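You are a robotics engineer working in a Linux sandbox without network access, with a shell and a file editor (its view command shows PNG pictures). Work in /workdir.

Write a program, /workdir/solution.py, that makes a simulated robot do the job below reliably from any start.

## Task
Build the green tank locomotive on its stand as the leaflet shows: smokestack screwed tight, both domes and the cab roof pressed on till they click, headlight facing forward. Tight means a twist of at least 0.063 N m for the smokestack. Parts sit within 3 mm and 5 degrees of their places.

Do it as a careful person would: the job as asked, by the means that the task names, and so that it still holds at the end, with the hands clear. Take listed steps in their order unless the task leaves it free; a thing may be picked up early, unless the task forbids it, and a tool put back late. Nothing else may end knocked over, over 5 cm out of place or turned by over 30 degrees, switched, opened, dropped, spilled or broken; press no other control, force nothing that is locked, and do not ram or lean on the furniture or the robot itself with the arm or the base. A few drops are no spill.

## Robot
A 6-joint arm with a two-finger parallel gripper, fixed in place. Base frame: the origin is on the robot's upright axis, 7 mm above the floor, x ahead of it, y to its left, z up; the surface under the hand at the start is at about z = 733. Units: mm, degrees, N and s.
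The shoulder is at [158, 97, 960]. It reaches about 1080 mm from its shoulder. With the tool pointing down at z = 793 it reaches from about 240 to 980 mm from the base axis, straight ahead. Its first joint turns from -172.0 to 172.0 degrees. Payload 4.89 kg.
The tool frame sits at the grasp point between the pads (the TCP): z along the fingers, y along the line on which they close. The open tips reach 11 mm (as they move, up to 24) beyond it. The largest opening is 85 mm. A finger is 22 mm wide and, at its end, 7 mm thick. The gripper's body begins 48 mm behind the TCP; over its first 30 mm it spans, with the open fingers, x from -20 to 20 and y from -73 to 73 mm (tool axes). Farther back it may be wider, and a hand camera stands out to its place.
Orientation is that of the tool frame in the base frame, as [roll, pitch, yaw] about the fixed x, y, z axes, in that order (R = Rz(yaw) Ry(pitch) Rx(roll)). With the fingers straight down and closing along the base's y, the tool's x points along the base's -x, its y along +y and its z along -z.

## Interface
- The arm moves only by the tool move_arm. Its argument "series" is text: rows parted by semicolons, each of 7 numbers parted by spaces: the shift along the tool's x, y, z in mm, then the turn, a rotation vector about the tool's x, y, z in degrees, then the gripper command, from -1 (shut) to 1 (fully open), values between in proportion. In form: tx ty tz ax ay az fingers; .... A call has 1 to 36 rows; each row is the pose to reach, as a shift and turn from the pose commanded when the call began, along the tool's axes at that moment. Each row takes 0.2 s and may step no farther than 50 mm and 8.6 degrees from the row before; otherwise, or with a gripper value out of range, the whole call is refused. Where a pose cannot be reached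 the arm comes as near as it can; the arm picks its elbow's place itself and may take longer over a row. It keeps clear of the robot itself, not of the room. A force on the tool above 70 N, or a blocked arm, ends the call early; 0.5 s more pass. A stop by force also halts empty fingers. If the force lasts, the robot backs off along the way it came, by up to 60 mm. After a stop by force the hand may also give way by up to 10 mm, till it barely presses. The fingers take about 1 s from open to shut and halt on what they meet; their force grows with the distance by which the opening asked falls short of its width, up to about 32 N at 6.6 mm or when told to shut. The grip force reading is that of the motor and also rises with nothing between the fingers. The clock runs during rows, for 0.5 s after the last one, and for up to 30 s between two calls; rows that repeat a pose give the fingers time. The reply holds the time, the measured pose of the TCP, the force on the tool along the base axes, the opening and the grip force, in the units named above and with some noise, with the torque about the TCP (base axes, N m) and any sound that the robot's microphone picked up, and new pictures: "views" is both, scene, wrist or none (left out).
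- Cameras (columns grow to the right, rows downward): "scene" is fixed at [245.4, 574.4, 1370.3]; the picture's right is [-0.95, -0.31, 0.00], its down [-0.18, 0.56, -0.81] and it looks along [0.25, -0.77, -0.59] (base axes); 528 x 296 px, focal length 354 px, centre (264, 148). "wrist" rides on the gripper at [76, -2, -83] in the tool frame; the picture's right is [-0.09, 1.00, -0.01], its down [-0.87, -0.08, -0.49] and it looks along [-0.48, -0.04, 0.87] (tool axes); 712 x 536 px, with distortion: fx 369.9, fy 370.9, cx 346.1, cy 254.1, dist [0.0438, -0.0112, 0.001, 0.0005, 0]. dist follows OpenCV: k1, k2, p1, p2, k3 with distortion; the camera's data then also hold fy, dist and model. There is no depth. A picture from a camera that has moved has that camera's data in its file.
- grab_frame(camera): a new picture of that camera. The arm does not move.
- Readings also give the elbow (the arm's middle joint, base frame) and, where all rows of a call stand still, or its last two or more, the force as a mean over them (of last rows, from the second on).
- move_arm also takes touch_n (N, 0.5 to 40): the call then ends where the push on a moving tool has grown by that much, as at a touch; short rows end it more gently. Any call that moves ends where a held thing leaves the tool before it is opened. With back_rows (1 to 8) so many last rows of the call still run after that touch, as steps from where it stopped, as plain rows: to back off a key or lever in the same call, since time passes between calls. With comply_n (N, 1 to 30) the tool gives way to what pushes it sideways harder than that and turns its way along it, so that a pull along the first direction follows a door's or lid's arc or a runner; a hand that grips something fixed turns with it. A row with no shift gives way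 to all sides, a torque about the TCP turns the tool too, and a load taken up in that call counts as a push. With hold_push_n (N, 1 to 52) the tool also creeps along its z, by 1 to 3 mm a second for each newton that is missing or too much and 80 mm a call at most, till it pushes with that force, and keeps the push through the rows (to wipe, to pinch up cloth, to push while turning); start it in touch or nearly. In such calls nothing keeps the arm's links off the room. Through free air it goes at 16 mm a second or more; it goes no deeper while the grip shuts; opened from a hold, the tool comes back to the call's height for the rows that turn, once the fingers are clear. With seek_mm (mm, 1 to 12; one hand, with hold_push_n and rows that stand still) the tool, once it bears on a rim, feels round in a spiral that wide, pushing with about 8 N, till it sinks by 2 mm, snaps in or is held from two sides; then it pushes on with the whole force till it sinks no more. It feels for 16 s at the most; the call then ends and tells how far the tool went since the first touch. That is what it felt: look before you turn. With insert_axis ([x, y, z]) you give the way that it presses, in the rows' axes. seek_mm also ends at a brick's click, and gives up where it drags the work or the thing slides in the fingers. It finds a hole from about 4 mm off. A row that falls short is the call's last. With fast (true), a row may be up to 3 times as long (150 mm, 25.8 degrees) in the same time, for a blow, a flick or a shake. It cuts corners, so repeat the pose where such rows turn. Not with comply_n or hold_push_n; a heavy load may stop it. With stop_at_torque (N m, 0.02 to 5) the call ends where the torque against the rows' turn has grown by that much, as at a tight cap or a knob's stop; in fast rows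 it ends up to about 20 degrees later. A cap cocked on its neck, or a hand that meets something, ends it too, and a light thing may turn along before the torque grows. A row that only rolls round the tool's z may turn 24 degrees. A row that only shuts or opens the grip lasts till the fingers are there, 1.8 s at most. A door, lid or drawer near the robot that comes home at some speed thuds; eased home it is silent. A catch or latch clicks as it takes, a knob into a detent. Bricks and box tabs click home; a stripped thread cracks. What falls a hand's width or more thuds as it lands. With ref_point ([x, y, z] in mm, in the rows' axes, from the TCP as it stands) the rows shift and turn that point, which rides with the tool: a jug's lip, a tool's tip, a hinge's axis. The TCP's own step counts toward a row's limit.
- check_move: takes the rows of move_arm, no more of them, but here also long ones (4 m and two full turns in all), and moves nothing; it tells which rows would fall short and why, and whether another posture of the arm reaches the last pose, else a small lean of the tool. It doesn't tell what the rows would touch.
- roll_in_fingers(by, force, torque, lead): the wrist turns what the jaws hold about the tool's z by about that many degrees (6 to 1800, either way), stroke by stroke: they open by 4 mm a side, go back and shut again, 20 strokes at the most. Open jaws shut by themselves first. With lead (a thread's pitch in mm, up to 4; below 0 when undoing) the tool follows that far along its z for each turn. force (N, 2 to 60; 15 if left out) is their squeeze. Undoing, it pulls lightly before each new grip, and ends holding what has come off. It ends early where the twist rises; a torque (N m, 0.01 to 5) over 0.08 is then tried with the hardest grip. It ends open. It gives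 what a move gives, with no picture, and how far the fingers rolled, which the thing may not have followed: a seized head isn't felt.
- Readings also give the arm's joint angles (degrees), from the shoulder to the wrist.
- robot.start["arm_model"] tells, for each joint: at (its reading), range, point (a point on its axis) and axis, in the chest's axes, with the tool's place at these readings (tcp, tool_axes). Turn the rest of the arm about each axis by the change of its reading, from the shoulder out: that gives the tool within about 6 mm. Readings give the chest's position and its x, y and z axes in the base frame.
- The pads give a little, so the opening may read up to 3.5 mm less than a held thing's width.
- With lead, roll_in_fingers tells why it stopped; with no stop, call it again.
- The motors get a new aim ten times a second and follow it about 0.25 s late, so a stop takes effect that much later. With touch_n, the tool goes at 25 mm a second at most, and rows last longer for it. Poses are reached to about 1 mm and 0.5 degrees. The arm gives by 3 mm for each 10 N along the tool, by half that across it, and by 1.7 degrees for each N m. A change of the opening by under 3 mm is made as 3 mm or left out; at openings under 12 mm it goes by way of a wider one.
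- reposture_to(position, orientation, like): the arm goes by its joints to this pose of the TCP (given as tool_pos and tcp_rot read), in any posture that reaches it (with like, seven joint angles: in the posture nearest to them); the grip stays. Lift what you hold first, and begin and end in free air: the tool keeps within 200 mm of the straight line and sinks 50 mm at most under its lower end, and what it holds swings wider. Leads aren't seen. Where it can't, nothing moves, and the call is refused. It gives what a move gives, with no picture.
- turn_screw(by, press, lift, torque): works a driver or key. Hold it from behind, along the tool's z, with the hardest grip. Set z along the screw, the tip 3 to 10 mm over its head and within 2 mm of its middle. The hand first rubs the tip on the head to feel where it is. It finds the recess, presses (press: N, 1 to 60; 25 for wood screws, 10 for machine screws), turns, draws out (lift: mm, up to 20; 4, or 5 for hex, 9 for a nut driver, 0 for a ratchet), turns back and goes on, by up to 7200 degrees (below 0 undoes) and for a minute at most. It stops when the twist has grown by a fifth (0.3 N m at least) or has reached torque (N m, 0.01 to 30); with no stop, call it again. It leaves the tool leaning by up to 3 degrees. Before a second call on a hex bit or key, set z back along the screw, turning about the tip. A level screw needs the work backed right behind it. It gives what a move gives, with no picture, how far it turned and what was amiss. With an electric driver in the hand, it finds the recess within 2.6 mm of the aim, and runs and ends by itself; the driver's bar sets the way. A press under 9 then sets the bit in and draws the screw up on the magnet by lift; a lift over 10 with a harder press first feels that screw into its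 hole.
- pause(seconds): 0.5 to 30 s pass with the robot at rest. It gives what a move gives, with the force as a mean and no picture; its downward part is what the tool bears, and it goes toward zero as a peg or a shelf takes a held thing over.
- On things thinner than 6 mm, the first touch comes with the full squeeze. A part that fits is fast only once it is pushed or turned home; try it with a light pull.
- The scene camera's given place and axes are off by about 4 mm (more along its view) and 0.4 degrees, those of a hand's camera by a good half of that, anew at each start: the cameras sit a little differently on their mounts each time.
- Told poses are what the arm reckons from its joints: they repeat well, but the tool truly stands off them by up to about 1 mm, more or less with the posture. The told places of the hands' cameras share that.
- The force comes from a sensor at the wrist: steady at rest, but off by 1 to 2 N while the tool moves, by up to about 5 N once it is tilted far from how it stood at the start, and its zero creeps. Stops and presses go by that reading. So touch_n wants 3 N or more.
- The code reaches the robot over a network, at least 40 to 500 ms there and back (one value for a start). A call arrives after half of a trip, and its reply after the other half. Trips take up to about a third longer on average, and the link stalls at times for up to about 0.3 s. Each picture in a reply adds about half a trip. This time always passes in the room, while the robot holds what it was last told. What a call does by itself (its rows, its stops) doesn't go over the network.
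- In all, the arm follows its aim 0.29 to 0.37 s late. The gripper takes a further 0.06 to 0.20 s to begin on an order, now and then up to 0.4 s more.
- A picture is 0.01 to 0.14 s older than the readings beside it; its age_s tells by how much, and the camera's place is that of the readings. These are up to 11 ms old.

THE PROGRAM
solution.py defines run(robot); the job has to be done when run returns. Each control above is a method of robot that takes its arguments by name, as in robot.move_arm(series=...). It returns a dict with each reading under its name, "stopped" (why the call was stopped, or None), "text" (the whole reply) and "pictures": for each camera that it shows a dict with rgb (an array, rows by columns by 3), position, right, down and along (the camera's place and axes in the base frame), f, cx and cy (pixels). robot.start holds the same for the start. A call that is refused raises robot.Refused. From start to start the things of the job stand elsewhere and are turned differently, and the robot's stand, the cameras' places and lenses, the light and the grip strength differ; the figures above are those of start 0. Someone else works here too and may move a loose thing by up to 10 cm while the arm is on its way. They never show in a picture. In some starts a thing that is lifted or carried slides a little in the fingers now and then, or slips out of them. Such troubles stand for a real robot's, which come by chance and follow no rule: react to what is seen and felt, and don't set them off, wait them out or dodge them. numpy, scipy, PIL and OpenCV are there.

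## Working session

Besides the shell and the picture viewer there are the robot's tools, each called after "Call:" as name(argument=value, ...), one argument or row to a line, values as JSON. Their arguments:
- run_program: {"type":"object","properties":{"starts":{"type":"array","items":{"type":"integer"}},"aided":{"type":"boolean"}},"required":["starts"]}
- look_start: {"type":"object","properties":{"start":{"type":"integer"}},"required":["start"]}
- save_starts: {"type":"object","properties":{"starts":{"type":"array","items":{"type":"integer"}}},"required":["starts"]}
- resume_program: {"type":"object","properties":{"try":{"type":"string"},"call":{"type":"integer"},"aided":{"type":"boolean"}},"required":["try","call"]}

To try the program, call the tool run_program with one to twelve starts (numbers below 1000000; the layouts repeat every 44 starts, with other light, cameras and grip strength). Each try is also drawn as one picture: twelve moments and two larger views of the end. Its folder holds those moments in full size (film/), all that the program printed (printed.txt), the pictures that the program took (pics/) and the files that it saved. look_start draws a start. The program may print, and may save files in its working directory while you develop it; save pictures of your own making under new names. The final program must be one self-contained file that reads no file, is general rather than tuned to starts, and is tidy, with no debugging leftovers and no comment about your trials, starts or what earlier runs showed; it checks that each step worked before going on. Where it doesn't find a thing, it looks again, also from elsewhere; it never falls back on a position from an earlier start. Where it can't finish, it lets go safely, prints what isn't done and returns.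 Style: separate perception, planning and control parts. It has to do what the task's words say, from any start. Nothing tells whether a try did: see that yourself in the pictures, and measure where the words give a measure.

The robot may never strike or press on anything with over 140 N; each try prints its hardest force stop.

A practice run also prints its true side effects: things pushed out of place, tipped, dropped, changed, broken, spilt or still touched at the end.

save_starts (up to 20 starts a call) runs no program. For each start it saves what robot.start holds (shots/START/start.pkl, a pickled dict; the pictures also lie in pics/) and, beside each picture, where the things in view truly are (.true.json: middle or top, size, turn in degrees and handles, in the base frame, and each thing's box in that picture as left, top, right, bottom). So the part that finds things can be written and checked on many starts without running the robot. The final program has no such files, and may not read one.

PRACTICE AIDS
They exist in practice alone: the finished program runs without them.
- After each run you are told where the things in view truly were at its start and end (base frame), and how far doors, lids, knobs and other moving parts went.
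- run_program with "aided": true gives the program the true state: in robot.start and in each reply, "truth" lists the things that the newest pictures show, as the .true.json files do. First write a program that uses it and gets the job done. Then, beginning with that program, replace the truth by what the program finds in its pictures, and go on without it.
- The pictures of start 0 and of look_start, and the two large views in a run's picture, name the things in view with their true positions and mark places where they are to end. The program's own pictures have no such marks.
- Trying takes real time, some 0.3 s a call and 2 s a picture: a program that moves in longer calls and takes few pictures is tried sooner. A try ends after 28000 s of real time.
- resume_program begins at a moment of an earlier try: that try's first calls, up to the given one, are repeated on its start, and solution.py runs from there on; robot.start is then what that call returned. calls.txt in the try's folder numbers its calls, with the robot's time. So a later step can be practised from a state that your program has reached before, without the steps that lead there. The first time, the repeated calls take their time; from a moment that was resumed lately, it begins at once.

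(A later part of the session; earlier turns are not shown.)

```bash
cd /workdir; cat src/50_kinematics.py src/55_planning.py
```

```text
# ======================================================================================
# Planning: the arm's kinematics
# ======================================================================================

class Kinematics:
    """Closed-form inverse kinematics for the elbow-up posture, from the robot's arm model."""

    POST = -106.0       # the first joint's angle at which the forearm meets the post on the robot's pedestal

    def __init__(self, start):
        model = start["arm_model"]
        point, axis = np.array(model["point"]), np.array(model["axis"])
        side, tcp = axis[1], np.array(model["tcp"])

        def planar(v):
            return float(np.linalg.norm(v - (v @ side) * side))

        self.origin = point[0] + start["chest position"]
        self.upper, self.fore = planar(point[3] - point[1]), planar(point[4] - point[3])
        self.offset = float((point[5] - point[0]) @ side)
        self.fore_offset = float((point[4] - point[0]) @ side)
        self.link = abs(float((tcp - point[5]) @ axis[5]))
        self.hand = float((tcp - point[5]) @ axis[6])
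        self.low, self.high = np.array(model["range"]).T

    def wrist_axes(self, position, along):
        """Wrist centre, first joint, the arm plane's normal and the last link's direction."""
        centre = position - self.hand * along
        x, y = (centre - self.origin)[:2]
        first = math.atan2(y, x) - math.asin(min(1.0, self.offset / max(math.hypot(x, y), 1.0)))
        side = np.array([-math.sin(first), math.cos(first), 0.0])
        link = np.array([-along[2] * side[1], along[2] * side[0],
                         along[0] * side[1] - along[1] * side[0]])
        return centre, first, side, link / max(math.sqrt(link @ link), 1e-9)

    def solve(self, tool):
        """Joint angles and the centres of the wrist's housings; None if out of reach."""
        along = tool[:3, 2]
        centre, first, side, link = self.wrist_axes(tool[:3, 3], along)
        out = np.array([side[1], -side[0], 0.0])
        knuckle = centre - self.link * link
        u, z = (knuckle - self.origin) @ out, knuckle[2] - self.origin[2]
        cosine = (u * u + z * z - self.upper ** 2 - self.fore ** 2) / (2 * self.upper * self.fore)
        if abs(cosine) >= 1:
            return None
        elbow = math.acos(cosine)
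        shoulder = math.atan2(u, z) - math.atan2(self.fore * math.sin(elbow),
                                                 self.upper + self.fore * cosine)
        pitch = math.atan2(-link[2], link @ out)
        joints = np.degrees([first, shoulder, 0.0, elbow, shoulder + elbow - pitch,
                             math.acos(along @ side),
                             math.atan2(tool[:3, 1] @ link, -tool[:3, 0] @ link)])
        forearm_end = knuckle - (self.offset - self.fore_offset) * side
        return joints, np.array([centre, knuckle, forearm_end])

    def roll(self, tool):
        """The last joint's angle at a pose."""
        link = self.wrist_axes(tool[:3, 3], tool[:3, 2])[3]
        return math.degrees(math.atan2(tool[:3, 1] @ link, -tool[:3, 0] @ link))

    def reaches(self, tool, spare=5.0):
        """Whether a pose lies well within the joints' ranges, away from stretch and fold."""
        solution = self.solve(tool)
        if solution is None:
            return False
        joints = solution[0]
        moving = self.high > self.low
        inside = (joints > self.low + spare) & (joints < self.high - spare)
        return bool(inside[moving].all() and joints[0] > self.POST + spare / 2 and 12 < joints[3] < 155
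                    and joints[4] < 208 and 25 < joints[5] < 155)

    def between(self, a, b, share):
        """A pose on the straight way from a to b that keeps the last joint within its range."""
        position = a[:3, 3] + share * (b[:3, 3] - a[:3, 3])
        along = unit(a[:3, 2] + share * (b[:3, 2] - a[:3, 2]))
        roll = self.roll(a) + share * (self.roll(b) - self.roll(a))
        x = turn(along, roll) @ -self.wrist_axes(position, along)[3]
        return pose(np.column_stack([x, np.cross(along, x), along]), position)
# ======================================================================================
# Planning: free ways, viewpoints and grasps
# ======================================================================================

HOUSING_RADIUS = 62.0
MOST_LEAN = 62.0
TALLEST_PART = 50.0
WORK_BOXES = np.array([[(-900, -900, -900), (900, 900, 58)], [(-120, -40, 0), (120, 40, 120)]])


def box_distances(boxes, points):
    """Each point's distance from the nearest of some boxes, along the axis that parts them most."""
    return np.maximum(boxes[:, :1] - points, points - boxes[:, 1:]).max(axis=2).min(axis=0)


def box_corners(boxes):
    return np.concatenate([boxes[:, ends, range(3)] for ends in itertools.product((0, 1), repeat=3)])


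def likeliest_spot(catches):
    """Where a hole most likely is, from the expected place, given the points at which a part has caught."""
    spots = grid(*[np.linspace(-2.5, 2.5, 21)] * 2, catches[-1][2]).reshape(-1, 3)
    ruled_out = np.exp(-0.5 * (((spots[:, None] - catches) / (0.7, 0.7, 3)) ** 2).sum(axis=2))
    return spots[(np.exp(-0.5 * (spots[:, :2] ** 2).sum(axis=1)) * (1 - 0.9 * ruled_out).prod(axis=1)).argmax()]


def on_pads(point, opening):
    """Whether the pads may touch a point that is given in the tool's frame."""
    return abs(point[0]) < PAD_HALF + 3 and point[2] < tip_reach(opening) + 3


@cache
def holds(kind, scale):
    """All ways to hold a part: the tool's poses in the part's frame, the widths and the costs."""
    options = []
    for grip in kind.grips:
        closing, width = AXES[grip.axis], 2 * grip.half[grip.axis] * scale
        patch = scale * np.array(list(itertools.product(np.linspace(-1, 1, 7), repeat=3))) * grip.half
        leans = [0] if grip.axis == kind.spin else np.add.outer((0, 90, 180, 270), (0, 15, 30, 36, 54, 60, 75)).flat
        for side, lean in itertools.product((closing, -closing)[:1 + (kind.turns == 1 or grip.axis == 2)], leans):
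            along = turn(closing, lean) @ (X if grip.axis == 2 else -Z)
            rotation = np.column_stack([np.cross(side, along), side, along])
            across, _, deep = (patch @ rotation).T
            rotation = turn(X, grip.roll) @ rotation
            for aside, short in itertools.product((0, 4, -4, 7, -7, 10, -10), (0, 1.5, 3, 5, 7, 9)):
                tip = min(deep.max() + 3.5, 12) - short
                covered = np.mean(ramp(PAD_HALF - abs(across - aside), 0, 2.5) * ramp(tip - deep, 0.3, 2.8))
                centre = scale * np.array(grip.centre) + rotation @ (aside, 0, tip - tip_reach(width))
                pivots = grip.ledge and on_pads((scale * np.array(grip.ledge) - centre) @ rotation, width)
                if covered > 0.27 and not pivots:
                    options.append((pose(rotation, centre), width,
                                    grip.cost + 6 * (1 - covered) + 0.15 * (abs(aside) + short)))
    return [np.array(column) for column in zip(*options)]


def least_leans(frames, grounds, options, widths):
    """For each hold, the hand's least lean over those of a part's frames that keep the fingertips above the ground."""
    ups, along = frames[:, 2, :3], options[:, :3, 2]
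    tips = options[:, :3, 3] + along * np.vectorize(tip_reach)(widths)[:, None]
    clear = carry(frames, tips)[..., 2] - PAD_HALF * abs(ups @ options[:, :3, 0].T) > grounds[:, None]
    return np.degrees(np.arccos(np.clip(np.where(clear, -ups @ along.T, -1).max(axis=0), -1, 1)))


@dataclass
class Stance:
    """The hand at a part: the tool's pose, the part's pose and how far the fingers may open."""
    cost: float = np.inf
    tool: np.ndarray = None
    part: np.ndarray = None
    opening: float = None


@dataclass
class Transfer:
    """One hold that suits both the place where a part lies and the place where it is to go."""
    width: float
    take: Stance
    leave: Stance


class Planner:
    """Finds poses and ways for the hand that keep clear of all that is known."""

    def __init__(self, start):
        self.kinematics = Kinematics(start)
        self.mount = inverse(tool_pose(start)) @ camera_pose(start["pictures"]["wrist"])
        self.site = None
        self.floor = NOMINAL_SURFACE + 70
        self.failures = []      # poses of the tool that did not work out, and are less readily chosen again

    def gaps(self, boxes, frame, things, mirror=False):
        """The distance from some boxes in a frame to each thing, where that is short, and to the floor."""
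        back = inverse(frame)

        def distances(points):
            local = carry(back, points)
            local[:, 1] = abs(local[:, 1]) if mirror else local[:, 1]
            return box_distances(boxes, local)

        corners = box_corners(boxes)
        corners = carry(frame, np.vstack([corners, corners * (1, -1, 1)]) if mirror else corners)
        gaps = [corners[:, 2].min() - self.floor]
        for thing in things:
            least = max(corners[:, 2].min() - thing.corners[:, 2].max(),
                        distances(thing.centre[None])[0] - thing.body.radius)
            if least < 20:
                least = min(distances(carry(thing.frame, thing.body.wire)).min(),
                            thing.body.distance(carry(inverse(thing.frame), corners)).min())
            gaps.append(least - thing.slack)
        return np.array(gaps)

    def hand_gaps(self, tool, opening, things):
        return self.gaps(hand_boxes(opening), tool, things, mirror=True)

    def arm_fits(self, tool, spare=8.0):
        """Whether the arm reaches a pose, with its wrist above the work and clear of the leaflet."""
        if not self.kinematics.reaches(tool, spare):
            return False
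        if self.site is None:
            return True
        housings, leaflet = self.kinematics.solve(tool)[1], self.site.leaflet
        local = self.site.on_board(housings)[0]
        return bool(box_distances(WORK_BOXES, local).min() > HOUSING_RADIUS + spare
                    and abs(local[:, 0]).max() < BOARD_HALF[0] + 138 - spare
                    and leaflet.body.distance(carry(inverse(leaflet.frame), housings)).min() > HOUSING_RADIUS + 7 + spare)

    def room(self, tool, opening, load=None):
        """The gaps round the hand and its load, a Thing whose frame is given in the tool's."""
        things = self.site.things if self.site else []
        gaps = self.hand_gaps(tool, opening, things)
        if load is None:
            return gaps
        return np.minimum(gaps, self.gaps(load.body.bounds, tool @ load.frame, things) - load.slack)

    def clearance(self, tool, opening):
        return self.room(tool, opening).min() if self.arm_fits(tool) else -np.inf

    def sees(self, tool, point, margin=6.0):
        """Whether the hand's camera has a free line of sight to within a margin of a point."""
        things = [self.site.leaflet, *self.site.model] if self.site else []
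        return in_sight(carry(tool, self.mount[:3, 3]), point[None], placed(things), margin)[0]

    def routes(self, start, end, opening, load=None):
        """Lists of waypoints from start to end, the shortest first.

        Away from their ends they pass above any loose part, wherever it may have been put.
        """
        ends = [(tool, self.room(tool, opening, load) - 1) for tool in (start, end)]
        overhead = self.site.board.frame[2, 3] + TALLEST_PART - self.floor if self.site else 0
        cramped = not self.arm_fits(start)

        def free(a, b):
            distance, roll = gap(a, b)[0], abs(self.kinematics.roll(a) - self.kinematics.roll(b))
            count = math.ceil(max(distance / 15, roll / 8, angle_between(a[:3, 2], b[:3, 2]) / 4, 1))
            for share in np.arange(1, count + 1) / count:
                tool = self.kinematics.between(a, b, share)
                room = self.room(tool, opening, load)
                ways = [(np.linalg.norm(tool[:2, 3] - at[:2, 3]), gaps) for at, gaps in ends]
                if (room.min() < min(12, *(0.7 * gaps.min() + 0.3 * way + min(gaps.min(), 0) for way, gaps in ways))
                        or room[0] < min(overhead, *(gaps[0] + way for way, gaps in ways))
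                        or not (self.arm_fits(tool, spare=2) or cramped and gap(tool, start)[0] < 100)):
                    return False
            return True

        if free(start, end):
            yield [end]
        low, high = sorted((start[2, 3], end[2, 3]))
        front = self.site.board.frame[:3, 1] if self.site else -unit(end[:3, 3] * (1, 1, 0))
        heights = [low + rise for rise in (40, 90) if low + rise < high - 20] + [high + rise for rise in (0, 35, 80, 140)]
        for aside, height in itertools.product((0, 70, -70, 140), heights):
            over = [shift(*(front * aside + Z * max(0, height - tool[2, 3]))) @ tool for tool in (start, end)]
            way = [start, *over, end]
            if all(free(*way[k:k + 2]) for k in (1, 0, 2)):
                yield [b for a, b in zip(way, way[1:]) if max(gap(a, b)) > 0.01]

    def viewpoint(self, target, distance, bearing, slant):
        """The tool's pose for a look at target along a bearing, slanted from straight down."""
        ray = self.mount[:3, :3] @ unit((0, -0.22, 1))
        rotation = turn(Z, bearing) @ DOWN @ turn(Y, math.degrees(math.atan2(-ray[0], ray[2])) - slant)
        return pose(rotation, target - rotation @ (ray * distance + self.mount[:3, 3]))

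    def viewpoints(self, target, distance, bearing, slant, margin):
        """Free poses that see to within a margin of the target: for that look, else for ones like it."""
        changes = itertools.product((0, 20, 45, 80, -30), (0, 25, -25, 60, -60, 100, -100, 180), (0, 15, -15, 30))
        for farther, swerve, lean in sorted(changes, key=lambda c: abs(c[0]) + abs(c[1]) + 2 * abs(c[2])):
            tool = self.viewpoint(target, distance + farther, bearing + swerve, slant + lean)
            if self.clearance(tool, FULL_OPENING) > 10 and self.sees(tool, target, margin):
                yield tool

    def failed(self, tool):
        """How often a pose like this one has led to a setback."""
        return sum(np.less(gap(tool, failure), (12, 20)).all() for failure in self.failures)

    def stance(self, body, frames, hold, width, things, roll, most_lean, limit):
        """The best way, under a cost limit, to have the hand at a part that may lie in several frames."""
        tools = frames @ hold
        leans = np.degrees(np.arccos(np.clip(-tools[:, 2, 2], -1, 1)))
        options = sorted((0.08 * leans[k] + 0.006 * abs(self.kinematics.roll(tools[k]) - roll), k)
                         for k in np.flatnonzero(leans <= most_lean))
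        best = Stance(limit)
        softness = np.array([1.0] + [1.0 + 2 * thing.slack for thing in things])
        for cost, k in options:
            if cost >= best.cost:
                break
            tool = tools[k]
            if not (self.arm_fits(tool) and self.arm_fits(shift(z=50) @ tool) and self.arm_fits(tool @ shift(z=-45))):
                continue
            shut = self.hand_gaps(tool, width, things)
            if shut.min() < 0.7:
                continue
            cost += 0 if self.sees(tool, carry(frames[k], body.centre)) else 2
            cost += 1.5 * self.failed(tool)
            for margin, price in ((16, 0), (8, 0.8)):
                gaps = np.minimum(shut, self.hand_gaps(tool, width + margin, things))
                total = cost + price + 4 * np.exp(-np.maximum(gaps, 0) / softness).sum()
                if (gaps.min() > 0.7 and total < best.cost
                        and self.hand_gaps(tool, width + margin, [Thing(body, frames[k])])[1] > 1):
                    best = Stance(total, tool, frames[k], width + margin)
        return best if best.tool is not None else None

    def transfer(self, part, goals, tool, most_lean=MOST_LEAN, height=0.0):
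        """The best hold for bringing a part to one of several frames, or to a height above it; None if none suits."""
        frames = part.frame @ alike(part.kind)
        options, widths, costs = holds(part.kind, self.site.scale)
        leans = [least_leans(side, part.body.lowest(side) - below, options, widths)
                 for side, below in ((frames, 0), (goals, height))]
        bounds = np.where((leans[0] <= MOST_LEAN) & (leans[1] <= most_lean), costs + 0.08 * sum(leans), np.inf)
        things = [thing for thing in self.site.things if thing is not part]
        best, least = None, 40.0
        for tried, k in enumerate(np.argsort(bounds)):
            if bounds[k] >= least or tried > (400 if best is None else 40):
                break
            take = self.stance(part.body, frames, options[k], widths[k], things, self.kinematics.roll(tool),
                               MOST_LEAN, least - costs[k] - 0.08 * leans[1][k])
            leave = take and self.stance(part.body, shift(z=height) @ goals, options[k], widths[k], things,
                                         self.kinematics.roll(take.tool), most_lean, least - costs[k] - take.cost)
            if leave:
                best, least = Transfer(widths[k], take, leave), costs[k] + take.cost + leave.cost
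        return best

    def free_spots(self, part):
        """A few points in the most open stretches of the board."""
        site = self.site
        spots = grid(np.arange(-330, 331, 15), np.arange(-45, 170, 15), 0).reshape(-1, 3)
        spots = carry(site.board.frame, spots * site.scale)
        crowd = np.vstack([carry(thing.frame, thing.body.wire) for thing in site.things if thing is not part])
        room = cKDTree(crowd[:, :2]).query(spots[:, :2])[0] - part.body.radius
        reach = np.linalg.norm((spots - self.kinematics.origin)[:, :2], axis=1)
        worth = np.minimum(room, 60) - 0.03 * np.linalg.norm(spots - part.centre, axis=1) - 0.06 * abs(reach - 540)
        for _ in range(6):
            spot = spots[worth.argmax()]
            worth[np.linalg.norm(spots - spot, axis=1) < 60] = -np.inf
            yield spot

    def can_right(self, body, frame):
        """Whether the hand has room to come, leaning, from the top of a part that lies on its side."""
        tool = pose(turn(Z, heading(frame[:3, 2])) @ DOWN @ turn(Y, 57), carry(frame, body.centre))
        return self.clearance(tool @ shift(z=-45), 40) > 3

    def places(self, part, ups):
        return np.array([shift(*spot) @ turned(Z, angle) @ resting(part.body, up)
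                         for spot in self.free_spots(part) for angle in range(0, 360, 30) for up in ups])

    def to_any(self, part, places, tool):
        """A transfer to one of some places; the part is let go a little above it if the fingers reach below it."""
        plans = (self.transfer(part, places, tool, height=height) for height in (0, 3, 6, 8, 11))
        return next(filter(None, plans), None)

    def regrasp(self, part, tool):
        """A transfer to an open spot: upright if that can be done, else so that it can be righted there."""
        plan = self.to_any(part, self.places(part, [Z]), tool)
        if plan is None:
            sides = [place @ alike(part.kind)[::max(1, part.kind.turns // 4)]
                     for place in self.places(part, [up for up in part.kind.rests if not up[2]])
                     if self.can_right(part.body, place)]
            plan = self.to_any(part, np.concatenate(sides), tool) if sides else None
        return plan

    def clear_round(self, part, tool):
        """A loose neighbour that may keep the hand from a part, and a transfer that takes it away; or None."""
        def distance(thing):
            return np.linalg.norm(thing.centre - part.centre) - thing.body.radius - part.body.radius

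        for thing in sorted(self.site.loose, key=distance):
            if thing is not part and distance(thing) < 45 and (plan := self.regrasp(thing, tool)):
                return thing, plan
        return None

    def rough_hold(self, part, tool):
        """An upright stance at which the fingers can close on a small part, whichever way it is turned; or None."""
        opening, things = 2 * part.body.radius + 6, [thing for thing in self.site.things if thing is not part]
        if opening > FULL_OPENING:
            return None
        foot = np.append(part.centre[:2], part.body.lowest(part.frame) + 3 + tip_reach(0))
        stances = []
        for angle, aside in itertools.product(range(0, 360, 10), (0, 3, -3, 6, -6, 9, -9)):
            option = pose(turn(Z, angle) @ DOWN, foot) @ shift(aside)
            room = min(self.hand_gaps(option, width, things).min() for width in (0, opening))
            if room > 0.7 and self.arm_fits(option):
                roll = abs(self.kinematics.roll(option) - self.kinematics.roll(tool))
                stances.append(Stance(0.3 * abs(aside) + 0.006 * roll - room + 1.5 * self.failed(option),
                                      option, part.frame, opening))
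        return min(stances, key=lambda stance: stance.cost, default=None)

    def way_out(self, load, width, tool):
        """A stance for putting down what the hand holds, upright if possible; or None."""
        part = Thing(load.body, tool @ load.frame, load.kind)
        for up in (Z, *load.kind.rests):
            turns = alike(load.kind) if load.kind.spin == 1 or up is not Z else np.eye(4)[None]
            frames = (self.places(part, [up])[:, None] @ turns).reshape(-1, 4, 4)
            stance = self.stance(load.body, shift(z=1) @ frames, inverse(load.frame), width, self.site.things,
                                 self.kinematics.roll(tool), MOST_LEAN, 40)
            if stance:
                return stance
        return None

    def above(self, point, opening, tool):
        """Upright poses of the tool at a point, those with the most room and the least turning first."""
        tools = [pose(turn(Z, angle) @ DOWN, point) for angle in range(0, 360, 15)]
        costs = [0.01 * abs(self.kinematics.roll(option) - self.kinematics.roll(tool))
                 - min(self.clearance(option, opening), 8) for option in tools]
        return [tools[k] for k in np.argsort(costs) if np.isfinite(costs[k])]
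```

```bash
cd /workdir; cat src/70_control.py
```

```text
# ======================================================================================
# Control: moving the arm and the fingers
# ======================================================================================

class Setback(Exception):
    """A step did not work out; the job takes a new look and tries again."""


class Arm:
    """Turns poses into rows for the robot and keeps its newest readings."""

    ROW_MM, ROW_DEGREES, ROWS = 42.0, 7.6, 36
    FIRM_GRIP = 35.0        # N under which the pads slip when they twist

    def __init__(self, robot, kinematics):
        self.robot, self.kinematics = robot, kinematics
        self.opening = FULL_OPENING
        self.reading = robot.start
        self.aim = self.tool    # the commanded pose, round which the tool's own scatters a little
        self.sounds = []

    @property
    def tool(self):
        return tool_pose(self.reading)

    @property
    def width(self):
        return self.reading["width"]

    @property
    def force(self):
        return np.array(self.reading["ft_force"])

    @property
    def squeeze(self):
        return self.reading["finger_force"]

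    @property
    def holding(self):
        """Whether something keeps the fingers from closing as far as they were told."""
        return self.width > self.opening + 2.5

    def heard(self, *words):
        return any(word in sound for sound in self.sounds for word in words)

    def series(self, targets):
        back, rows, previous = inverse(self.aim), [], np.zeros(3)
        grip = float(np.clip(2 * self.opening / FULL_OPENING - 1, -1, 1))
        for step in back @ np.array(targets):
            short = turn_vector(step[:3, :3])
            previous = min((short, short - 360 * unit(short)), key=lambda v: np.linalg.norm(v - previous))
            rows.append(" ".join(f"{v:.3f}" for v in (*step[:3, 3], *previous, grip)))
        return ";".join(rows)

    def call(self, control, **arguments):
        try:
            self.reading = control(**arguments)
        except self.robot.Refused as refusal:
            raise Setback(f"the robot refused a move ({refusal})") from refusal
        self.sounds.append(str(self.reading.get("heard", "")))
        return self.reading

    def send(self, targets, look=False, **options):
        """Move through some poses, a row for each. Tells why the move was stopped, if it was."""
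        reply = self.call(self.robot.move_arm, series=self.series(targets), views="wrist" if look else "none", **options)
        self.aim = self.tool if reply["stopped"] or "out of reach" in reply["text"] else targets[-1]
        return reply["stopped"] or ""

    def leg(self, a, b, pace=1.0, settle=True):
        """Rows from a to b, slowing down at the end if the tool is to come to rest there."""
        fine = [self.kinematics.between(a, b, share) for share in np.linspace(0, 1, 9)]
        steps = np.array([gap(p, q) for p, q in zip(fine, fine[1:])]).max(axis=0) * 8
        rows = max(steps[0] / self.ROW_MM, steps[1] / self.ROW_DEGREES) / pace
        weights = np.ones(max(1, math.ceil(rows)))
        if settle and rows * pace > 0.3:
            weights = np.append(np.ones(max(1, math.ceil(rows - 0.5))), [0.4, 0.1])
        return [self.kinematics.between(a, b, s) for s in np.cumsum(weights) / weights.sum()]

    def rows(self, waypoints, pace=1.0):
        stops = [self.aim, *waypoints]
        return [row for a, b in zip(stops, stops[1:]) for row in self.leg(a, b, pace)]

    def can_follow(self, waypoints):
        """Ask the robot whether it would reach every pose on the way."""
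        rows = self.rows(waypoints)
        rows = rows[::-1][::math.ceil(len(rows) / self.ROWS)][::-1]
        try:
            return "short" not in self.robot.check_move(series=self.series(rows))["text"]
        except self.robot.Refused:
            return False

    def follow(self, waypoints, pace=1.0, look=False):
        """Move through free air; a stop or a pose out of reach is a setback."""
        rows = self.rows(waypoints, pace) + [waypoints[-1]]
        while rows:
            count = len(rows) if len(rows) <= self.ROWS else min(self.ROWS - 1, len(rows) - 5)
            batch, rows = rows[:count], rows[count:]
            stopped = self.send(batch + batch[-1:] * bool(rows), look and not rows)
            distance, angle = gap(self.tool, batch[-1])
            trust = 0.2 if distance < 1.3 and angle < 0.7 else 1.0
            self.aim = nudged(self.aim, trust * step_between(self.aim, self.tool), self.aim[:3, 3])
            if stopped or distance > 8 or angle > 2.5:
                raise Setback(f"the arm fell short of its aim ({stopped})")
            if rows:
                rows = self.leg(self.aim, rows[0], settle=False) + rows[1:]

    def rest(self, look=False):
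        self.send([self.aim] * 3, look)

    def grip(self, opening, look=False):
        self.opening = opening
        self.rest(look)

    def slide(self, travel, touch, careful=0.0, look=False):
        """Move straight, the last careful mm slowly, until the push has grown by touch N. Tells whether it did."""
        start, length, way = self.aim, float(np.linalg.norm(travel)), unit(travel)
        brisk = max(length - careful, 0)
        marks = np.linspace(0, brisk, min(math.ceil(brisk / 4.5), self.ROWS // 2) + 1)[1:]
        slow = min(math.ceil((length - brisk) / 1.2), self.ROWS - 1 - len(marks))
        marks = [*marks, *np.linspace(brisk, length, slow + 1)[1:], length]
        stopped = self.send([shift(*way * mark) @ start for mark in marks], look, touch_n=touch)
        if "row's line" in stopped:
            self.aim = shift(*way * ((self.tool - start)[:3, 3] @ way)) @ start
        return bool(stopped)

    def sink(self, height, touch, careful=60.0):
        """Go straight down toward a height until the push has grown by touch N."""
        return self.slide(Z * (height - self.aim[2, 3]), touch, careful)

    def hop(self, point):
        """Lift a little and move across to just above a point."""
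        over = pose(self.aim[:3, :3], point + 3 * Z)
        self.send([shift(z=3) @ self.aim] * 2 + [over] * 2)

    def roll(self, degrees, force, torque, lead):
        """Spin what stands between the fingers, until the twist rises to a torque."""
        self.call(self.robot.roll_in_fingers, by=degrees, force=force, torque=torque, lead=lead)
        self.opening, self.aim = self.width, self.tool

    def twist(self, width, torque, push):
        """Grip what stands between the fingers, bear down and turn it slowly. Tells whether it withstood a torque."""
        start, opening = self.aim, self.opening
        self.grip(width)
        if self.squeeze < self.FIRM_GRIP:
            self.grip(0)
        push = float(np.clip(self.squeeze / 4, 1, push))
        rows = [start @ turned(Z, 0.7 * max(0, row)) for row in range(-3, self.ROWS - 3)]
        withstood = self.holding and "torque grew" in self.send(rows, hold_push_n=push, stop_at_torque=torque)
        self.aim = self.tool
        log('  twisted', self.width, self.squeeze, gap(start, self.tool), self.reading['stopped'], self.reading['ft_torque'], self.force)  #DEV
        self.grip(opening)
        self.follow([self.aim @ shift(z=-9)])
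        self.follow([start @ shift(z=-5), start])
        return withstood
```

```bash
cd /workdir; cat src/80_job.py
```

```text
# ======================================================================================
# Control: the job, step by step
# ======================================================================================

HOVER = 42.0            # mm between the hand and a part when it takes its last look
SQUEEZE = 8.0           # mm by which the fingers are told to close on a part
PLACING_LEAN = 25.0     # degrees that the hand may lean when it puts a part on the model
TIGHT = 0.11            # N m, well above the 0.063 that the smokestack needs
STEADYING_PUSH = 12.0   # N that keep the stand from turning along
THREAD_LEAD = 0.8       # mm for each turn
HARDEST_PRESS = 54.0    # N
CLICK = "snap", "click"
EASILY_KNOCKED = TANK, BUNKER, HEADLIGHT
ATTEMPTS, FASTENINGS, REPAIRS = 10, 3, 8


class Job:
    """Builds the locomotive, checking each step and starting it anew where it didn't work."""

    def __init__(self, robot):
        self.robot = robot
        self.planner = Planner(robot.start)
        self.arm = Arm(robot, self.planner.kinematics)
        self.correction = np.eye(4)
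        self.site = self.bearing = None
        self.load = None        # what the hand holds, in the tool's frame
        self.trail = None       # where the part in question was last known to be
        self.fastened = set()

    # ---------------------------------------------------------------- moving and looking

    def view(self):
        return View(self.arm.reading, correction=self.correction)

    def go(self, tools, look=True):
        """Move to the first of some poses that a free way leads to, and tell which."""
        arm = self.arm
        for tool in itertools.islice(tools, 8):
            for way in itertools.islice(self.planner.routes(arm.aim, tool, max(arm.width, arm.opening), self.load), 3):
                if arm.can_follow(way):
                    arm.follow(way, 1.0 if self.load is None else 0.6, look)
                    return tool
        raise Setback("the arm has no free way")

    def look_at(self, point, distance, swerve=0.0, slant=5.0, margin=150.0):
        self.arm.opening = FULL_OPENING
        self.go(self.planner.viewpoints(point, distance, self.bearing + swerve, slant, margin))
        return self.view()

    def survey(self, board, rows=(95, -75), swerve=0.0):
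        """Views of the whole board and its surroundings."""
        return [self.look_at(carry(board, (x * (-1) ** k, y, 0)), 310, swerve)
                for k, y in enumerate(rows) for x in (330, 110, -110, -330)]

    def explore(self):
        """Measure the workplace and list the parts that lie there."""
        views = [View(self.robot.start, camera) for camera in ("scene", "wrist")]
        for attempt in range(4):
            try:
                survey = self.measure_site(views, swerve=(0, 20, -20, 40)[attempt])
                look_over(self.site, survey, self.site.board.centre, (470, 290))
                log('found', [(t.kind.name, round(float(t.merit), 2)) for t in self.site.loose])  #DEV
                return
            except Setback as setback:
                log('SETBACK explore', setback)  #DEV
                self.back_off()
                self.planner.site, self.planner.floor = None, NOMINAL_SURFACE + 70
                views += self.look_round(attempt)
        raise Setback("the stand was not found")

    def look_round(self, attempt):
        """Views from high up in other directions."""
        high = pose(self.arm.tool[:3, :3], (*self.robot.start["tool_pos"][:2], NOMINAL_SURFACE + 380))
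        views = []
        for angle in (-60, 0, 60):
            with contextlib.suppress(Setback):
                self.go([pose(turn(Z, angle + 20 * attempt) @ DOWN, high[:3, 3])])
                views.append(self.view())
        return views

    def measure_site(self, views, swerve):
        """Find the board, the stand and the leaflet, and calibrate the hand's camera. Gives the survey's views."""
        planner, board = self.planner, find_board(views)
        if board is None:
            raise Setback("the board was not found")
        self.bearing = heading(-board[:3, 1])
        survey = self.survey(board, swerve=swerve)
        views += survey
        board, scale = fit_board(board, survey)
        stand, leaflet = find_stand(board, scale, survey), find_leaflet(board, scale, survey)
        if stand is None or leaflet is None:
            raise Setback("the stand or the leaflet was not found")
        planner.site, planner.floor = Site(stand, scale, leaflet), stand[2, 3] + TALLEST_PART + 5
        close = [self.look_at(carry(stand, (x, 0, 35)), *look) for x, *look in (
            (0, 170, 90, 43), (50, 140, 0, 48), (0, 200, 0, 0), (-50, 140, 0, 48), (0, 170, -90, 43), (0, 190, 180, 10))]
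        stand, scale, correction, support = calibrate(stand, scale, close + survey)
        log('calibrated', scale, correction[:3, 3], support)  #DEV
        if support < 0.35:
            raise Setback("the stand could not be measured")
        for view in survey:
            view.camera = view.told @ correction
        self.correction, self.site = correction, Site(stand, scale, leaflet)
        planner.site, planner.floor = self.site, self.site.table
        return survey

    # ---------------------------------------------------------------- finding a part

    def candidates(self, kind):
        return sorted((thing for thing in self.site.loose if thing.kind is kind), key=lambda thing: -thing.merit)

    def hunt(self, kind, attempt):
        """Look for a part round where it was last, then everywhere, and from other places at each attempt."""
        site, trail, self.trail = self.site, self.trail, None
        board = site.board.frame @ shift(y=BOARD_Y * site.scale)
        if trail is not None:
            centre = np.append(trail[:2], board[2, 3])
            look_over(site, [self.look_at(centre, 290, swerve, 12) for swerve in (-50, 50)], centre, (150, 150))
        for rows, swerve, half in (((110, -90), 25, (490, 310)), ((230, 0, -150), -25, (560, 400))):
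            if not self.candidates(kind):
                aside = shift(*turn(Z, 140 * attempt) @ X * min(40, 20 * attempt))
                look_over(site, self.survey(board @ aside, rows, swerve * (-1) ** attempt), board[:3, 3], half)
        if trail is not None: log('  hunted', [(t.kind.name, round(float(t.merit), 2)) for t in site.loose])  #DEV

    def locate(self, kind, attempt):
        """A part of this kind, measured from close by together with its neighbours."""
        self.site.least_merit = LEAST_MERIT * max(0.65, 1 - 0.07 * attempt)
        self.hunt(kind, attempt)
        choices = self.candidates(kind)
        if not choices:
            raise Setback("it was not found")
        known = choices[attempt // 3 % len(choices)]
        self.trail, twist = known.centre, (0, 25, -25)[attempt % 3]
        views = [self.look_at(known.centre, 160 + 0.6 * known.body.radius, swerve + twist, 26, known.body.radius)
                 for swerve in (65, -65)]
        look_over(self.site, views, known.centre, (known.body.radius + 45,) * 2, known)
        for part in self.candidates(kind):
            if np.linalg.norm(part.centre - known.centre) < 25:
                log(' located', part.merit, self.site.on_board(part.centre)[0], part.frame[2, :3]); shot(views[0], part.body, part.frame, 'locate')  #DEV
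                return part
        raise Setback("it no longer lies where it was")

    # ---------------------------------------------------------------- handling a part

    def reach(self, tool):
        """Slip the open fingers over a part."""
        arm = self.arm
        if arm.slide(tool[:3, 3] - arm.aim[:3, 3], touch=6, careful=12) and gap(arm.tool, tool)[0] > 2:
            raise Setback("the fingers met something on their way to it")

    def take(self, part, plan):
        """Grip a part and lift it, making sure of where it sits in the hand."""
        arm, hold = self.arm, inverse(plan.take.part) @ plan.take.tool
        arm.opening, part.frame = plan.take.opening, plan.take.part
        self.go([plan.take.tool @ shift(z=-HOVER)])
        frame = find_again(self.site, part, self.view())
        if frame is None:
            shot(self.view(), part.body, part.frame, 'GONE')  #DEV
            raise Setback("it no longer lies where it was")
        tool = frame @ hold
        arm.follow([tool @ shift(z=-HOVER)])
        self.reach(tool)
        arm.grip(plan.width - SQUEEZE, look=True)
        log('  grip', plan.width, arm.width, arm.reading['finger_force'], arm.force, step_between(tool, arm.tool)[:3])  #DEV
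        if not arm.holding or abs(arm.width - plan.width) > 3.5:
            raise Setback("the fingers did not close on it")
        step = step_between(inverse(hold), inverse(arm.tool) @ frame, part.body.centre) * (1, 0, 1, 0, 1, 0)
        load = Thing(part.body, nudged(inverse(hold), step, carry(inverse(hold), part.body.centre)), part.kind)
        load.frame, support = find_in_hand(load, self.view(), (0.5, 0.4, 0.3, 0.7, 1, 1.5))
        if support < HELD:
            raise Setback("it does not sit in the fingers as planned")
        self.load = load
        self.site.remove(part)
        long = part.body.radius > LONG_PART
        arm.slide(TALLEST_PART * Z, touch=15, look=long)
        self.check_load()
        if long:
            self.inspect_load()

    def draw_out(self, part):
        """Fetch a small part out of a corner where no proper hold fits, and put it down in the open."""
        arm, stance = self.arm, self.planner.rough_hold(part, self.arm.tool)
        if stance is None:
            raise Setback("the hand cannot get at it")
        log(' DRAW out', stance.cost, stance.opening)  #DEV
        with self.trying(stance):
            arm.opening = stance.opening
            self.go([shift(z=HOVER) @ stance.tool], look=False)
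            self.reach(stance.tool)
            arm.grip(0)
            self.check_load()
        self.load = Thing(part.body, inverse(arm.tool) @ part.frame, part.kind)
        self.site.remove(part)
        self.back_off()

    def check_load(self):
        if not self.arm.holding:
            raise Setback("it slipped out of the fingers")

    def inspect_load(self):
        """See how the load sits in the hand. Where that can't be made out, it is given slack from then on."""
        self.check_load()
        load, view = self.load, self.view()
        load.frame, support = find_in_hand(load, view, (0.15, 0.15, 0.15, 0.3, 0.3, 0.3))
        load.slack = 0.6 * load.body.radius * (support < HELD)
        return view

    def hover(self, goal, height):
        """Carry the load to above a goal and look at it there; a long one is looked at higher up first."""
        load = self.load
        for leeway in [0.6 * load.body.radius] * (load.body.radius > LONG_PART) + [0]:
            self.go([shift(z=height + max(leeway, load.slack)) @ goal @ inverse(load.frame)])
            view = self.inspect_load()
        return view

    def let_go(self, opening):
        self.arm.grip(opening)
        self.trail = self.load = None
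        self.arm.slide(-HOVER * self.arm.aim[:3, 2], touch=15)

    def set_down(self, stance):
        """Put the load down on the board."""
        arm, load = self.arm, self.load
        self.hover(stance.part, TALLEST_PART)
        tool = stance.part @ inverse(load.frame)
        arm.follow([shift(z=TALLEST_PART + load.slack) @ tool], pace=0.5)
        arm.sink(tool[2, 3] - 8, touch=4, careful=20)
        if arm.tool[2, 3] > tool[2, 3] + 10:
            arm.sink(tool[2, 3], touch=8, careful=0)
        log('  set down', arm.tool[2, 3] - tool[2, 3])  #DEV
        self.check_load()
        self.site.loose.append(Thing(load.body, stance.part, load.kind, slack=1.5, merit=1.0))
        if arm.tool[2, 3] > tool[2, 3] + 10 + load.slack:
            raise Setback("something lies where it was to be put down")
        self.let_go(stance.opening)

    def insert(self, seat, stance):
        """Lower the load onto its seat until it bears there."""
        arm, site, catches = self.arm, self.site, []
        for _ in range(3):
            view = self.hover(stance.part, seat.depth + 8)
            goal = find_host(site, seat, self.load, view) @ inverse(site.host(seat).frame) @ stance.part
            tool = shift(z=seat.proud) @ goal @ inverse(self.load.frame)
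            if self.load.slack or self.planner.hand_gaps(tool, stance.opening, site.model).min() < -2:
                raise Setback("it has shifted in the fingers")
            arm.follow([shift(z=seat.depth + 5) @ tool], pace=0.5)
            if self.lower(tool, catches):
                site.put(seat)
                return self.let_go(stance.opening)
            arm.slide(Z * (tool[2, 3] + seat.depth + 10 - arm.aim[2, 3]), touch=25)
        site.misfits.add(seat.kind)
        raise Setback("it would not go on")

    def lower(self, tool, catches):
        """Go down to a pose by touch, trying a little aside wherever the load catches. Tells whether it got there."""
        arm, home = self.arm, tool[:3, 3]
        arm.sounds.clear()
        arm.sink(home[2] - 4, touch=4)
        for _ in range(7):
            catch = arm.tool[:3, 3] - home
            log('  lowered', catch @ self.site.stand.frame[:3, :3], arm.force, arm.sounds[-1])  #DEV
            self.check_load()
            if catch[2] < 1.6 or arm.heard(*CLICK):
                return True
            catches.append(catch)
            arm.hop(home + likeliest_spot(catches))
            if not arm.sink(home[2] + catch[2] - 2.2, touch=3.5) or arm.tool[2, 3] < home[2] + catch[2] - 1:
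                arm.sink(home[2] - 4, touch=4)
        arm.sink(home[2] - 4, touch=8)
        log('  pushed', (arm.tool[:3, 3] - home) @ self.site.stand.frame[:3, :3], arm.force, arm.sounds[-1])  #DEV
        return arm.tool[2, 3] < home[2] + 2.5 or arm.heard(*CLICK)

    # ---------------------------------------------------------------- fastening

    def press(self, part):
        """Press on a part with the shut fingertips until it clicks."""
        arm, top = self.arm, carry(part.frame, Z * part.body.high[2])
        if arm.heard(*CLICK):
            return
        arm.grip(0)
        self.go(self.planner.above(top + Z * (tip_reach(0) + 8), 0, arm.tool), look=False)
        if arm.slide(-13 * Z, touch=4, careful=13):
            for _ in range(10):
                missing = HARDEST_PRESS - arm.force[2]
                if missing < 2 or arm.heard(*CLICK):
                    break
                arm.slide(-Z * np.clip(missing / 3, 1.2, 4), touch=30, careful=4)
            log('  pressed', arm.force, arm.heard('snap'), arm.tool[2, 3] - top[2] - tip_reach(0))  #DEV
        arm.send([shift(z=z) @ arm.aim for z in (5, 10, 15, 20, 30, 40, 50, 50)])
        if not arm.heard(*CLICK):
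            raise Setback("it was not heard to click")

    def screw(self, part):
        """Spin a part down its thread with a light grip, until it withstands a slow, firm twist."""
        arm, width = self.arm, 2 * part.body.high[1]
        point = carry(part.frame, Z * (0.35 * part.body.high[2] + tip_reach(width)))
        arm.opening = width + 12
        tool = shift(z=-30) @ self.go(self.planner.above(point + 30 * Z, arm.opening, arm.tool))
        tool[:2, 3] = fit_built(self.site, part, [self.view()])[0][:2, 3]
        arm.follow([shift(z=20) @ tool])
        if arm.sink(tool[2, 3], touch=6, careful=0):
            raise Setback("the fingers met something on their way to it")
        for force in (5, 5, 5, 6, 7, 8, 9, 9):
            arm.roll(480, force, torque=0.008 * force, lead=THREAD_LEAD)
            log('  rolled', arm.reading['stopped'], arm.reading['fingers rolled'], arm.tool[:3, 3] - tool[:3, 3], arm.sounds[-1])  #DEV
            arm.follow([pose(arm.aim[:3, :3], tool[:3, 3])])
            tight = arm.twist(width - SQUEEZE, TIGHT, STEADYING_PUSH) and not arm.heard("crack")
            if tight or arm.heard("crack"):
                break
        arm.slide(HOVER * Z, touch=15)
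        if not tight:
            raise Setback("it did not come tight")

    def fasten(self, seat):
        part = self.site.built[seat]
        (self.screw if seat.fastening == "thread" else self.press)(part)
        part.frame = self.site.place(seat)
        self.fastened.add(seat)

    # ---------------------------------------------------------------- checking

    def close_views(self, part):
        views = []
        for swerve in (-100, 0, 100):
            with contextlib.suppress(Setback):
                views.append(self.look_at(part.centre, 150 + 0.5 * part.body.radius, swerve, 30, part.body.radius))
        return views or [self.look_at(part.centre, 220)]

    def front_views(self, part):
        backward = heading(-part.frame[:3, 0]) - self.bearing
        return [self.look_at(part.centre, 150, backward + swerve, 48, part.body.radius) for swerve in (-35, 10)]

    def review(self, seats):
        """Measure the model's place anew and check some of its parts, and all that are easily knocked off."""
        site = self.site
        views = [self.look_at(carry(site.stand.frame, 55 * Z), 190, swerve, 33) for swerve in (58, -58)]
        site.move_model(find_model(site, views))
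        for seat, part in list(site.built.items()):
            if (not site.carries(seat) and (seat in seats or seat.kind in EASILY_KNOCKED)
                    and seat_support(site, seat, views) < SEATED and not reassess(site, seat, self.close_views(part))):
                self.trail = part.centre

    # ---------------------------------------------------------------- the steps

    @contextlib.contextmanager
    def trying(self, stance):
        """Have the planner remember a stance that led to a setback."""
        try:
            yield
        except Setback:
            self.planner.failures.append(stance.tool)
            raise

    def put_on(self, seat, attempt):
        """Bring a part to its seat, by way of an open spot if it has to be held differently."""
        arm, planner, site = self.arm, self.planner, self.site
        for _ in range(5):
            part = self.locate(seat.kind, attempt)
            direct = planner.transfer(part, site.place(seat) @ alike(seat.kind), arm.tool, PLACING_LEAN)
            plan = direct or planner.regrasp(part, arm.tool)
            if plan is None:
                part, plan = planner.clear_round(part, arm.tool) or (part, None)
            if plan is None:
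                self.draw_out(part)
                continue
            log(' plan' if direct else ' regrasp', plan.width, plan.take.cost, plan.leave.cost, plan.take.opening, plan.leave.opening, (inverse(plan.take.part) @ plan.take.tool)[:3, 2:].T.ravel())  #DEV
            with self.trying(plan.take):
                self.take(part, plan)
            with self.trying(plan.leave):
                if direct:
                    return self.insert(seat, plan.leave)
                self.set_down(plan.leave)
        raise Setback("it could not be turned the right way up")

    def undo_after(self, seat):
        """Take off the parts of later steps that come off freely, to make room and to keep the leaflet's order."""
        site = self.site
        for other in [other for other in reversed(site.built) if other.step > seat.step and other not in self.fastened]:
            part = site.built[other]
            if not site.carries(other) and (plan := self.planner.regrasp(part, self.arm.tool)):
                log(' undo', other.name)  #DEV
                self.take(part, plan)
                self.set_down(plan.leave)

    def back_off(self):
        """After a setback: get clear of the work, with nothing in the hand."""
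        arm = self.arm
        arm.rest()
        if self.load is not None and not arm.holding:
            self.trail, self.load = carry(arm.tool, self.load.centre), None
        if self.load is None and arm.holding:
            arm.grip(arm.width + 8)
        if self.planner.room(arm.tool, arm.width, self.load).min() < 15:
            arm.slide(HOVER * (-arm.tool[:3, 2] if self.load is None else Z), touch=30)
        if self.load is not None:
            stance = self.planner.way_out(self.load, arm.width, arm.tool)
            if stance is None:
                raise Setback("there is no room to put it down")
            self.set_down(stance)

    def recover(self, seat):
        """After a setback: see how things stand. A part that was lost over its seat may have dropped into it."""
        site = self.site
        carried = self.load is not None and self.load.kind is seat.kind
        self.back_off()
        self.review([seat])
        if (carried and seat not in site.built and self.trail is not None
                and np.linalg.norm((self.trail - site.place(seat)[:3, 3])[:2]) < 25):
            site.put(seat)
            if reassess(site, seat, self.close_views(site.built[seat]), felt=False):
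                self.trail = None

    def build(self, seat):
        """One part of the leaflet's steps, from finding it to fastening it."""
        site, reason, fastenings = self.site, None, 0
        for attempt in range(ATTEMPTS):
            log(seat.name, attempt, 'call', self.robot.n, self.arm.reading['time_s'])  #DEV
            try:
                if reason:
                    self.recover(seat)
                if seat not in site.built:
                    self.fastened.discard(seat)
                    self.undo_after(seat)
                    self.put_on(seat, attempt)
                    self.review([seat])
                if seat in site.built and seat.kind is HEADLIGHT:
                    check_heading(site, seat, self.front_views(site.built[seat]))
                if seat in site.built and seat.fastening and seat not in self.fastened and fastenings < FASTENINGS:
                    fastenings += 1
                    self.fasten(seat)
                    self.review([seat])
                if seat in site.built:
                    return
                raise Setback("it was not seen in its place")
            except Setback as setback:
                log('SETBACK', setback)  #DEV
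                reason = setback
        raise Setback(f"the {seat.name} could not be put on: {reason}")

    def assemble(self):
        """Always see to the first part that isn't in its place, and look the whole model over at the end."""
        for _ in range(len(LEAFLET) + REPAIRS):
            self.build(self.missing[0])
            if not self.missing:
                self.review([seat for seat in LEAFLET if seat.host])
            if not self.missing:
                return

    @property
    def missing(self):
        return [seat for seat in LEAFLET if self.site is None or seat not in self.site.built]

    def withdraw(self):
        for _ in range(3):
            with contextlib.suppress(Setback):
                self.back_off()
                if self.site:
                    self.look_at(carry(self.site.stand.frame, (0, 0, 60)), 330, 0, 42)
                return

    def run(self):
        faults = []
        try:
            self.explore()
            self.assemble()
        except Setback as setback:
            faults.append(str(setback))
        self.withdraw()
        faults += [f"the {seat.name} is not fastened" for seat in LEAFLET
                   if seat.fastening and seat not in self.fastened and seat not in self.missing]
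        if self.missing:
            faults.append("still to be put on: " + ", ".join(seat.name for seat in self.missing))
        print("Not done: " + "; ".join(faults) + "." if faults else "The locomotive is built.")


def run(robot):
    Job(robot).run()
```

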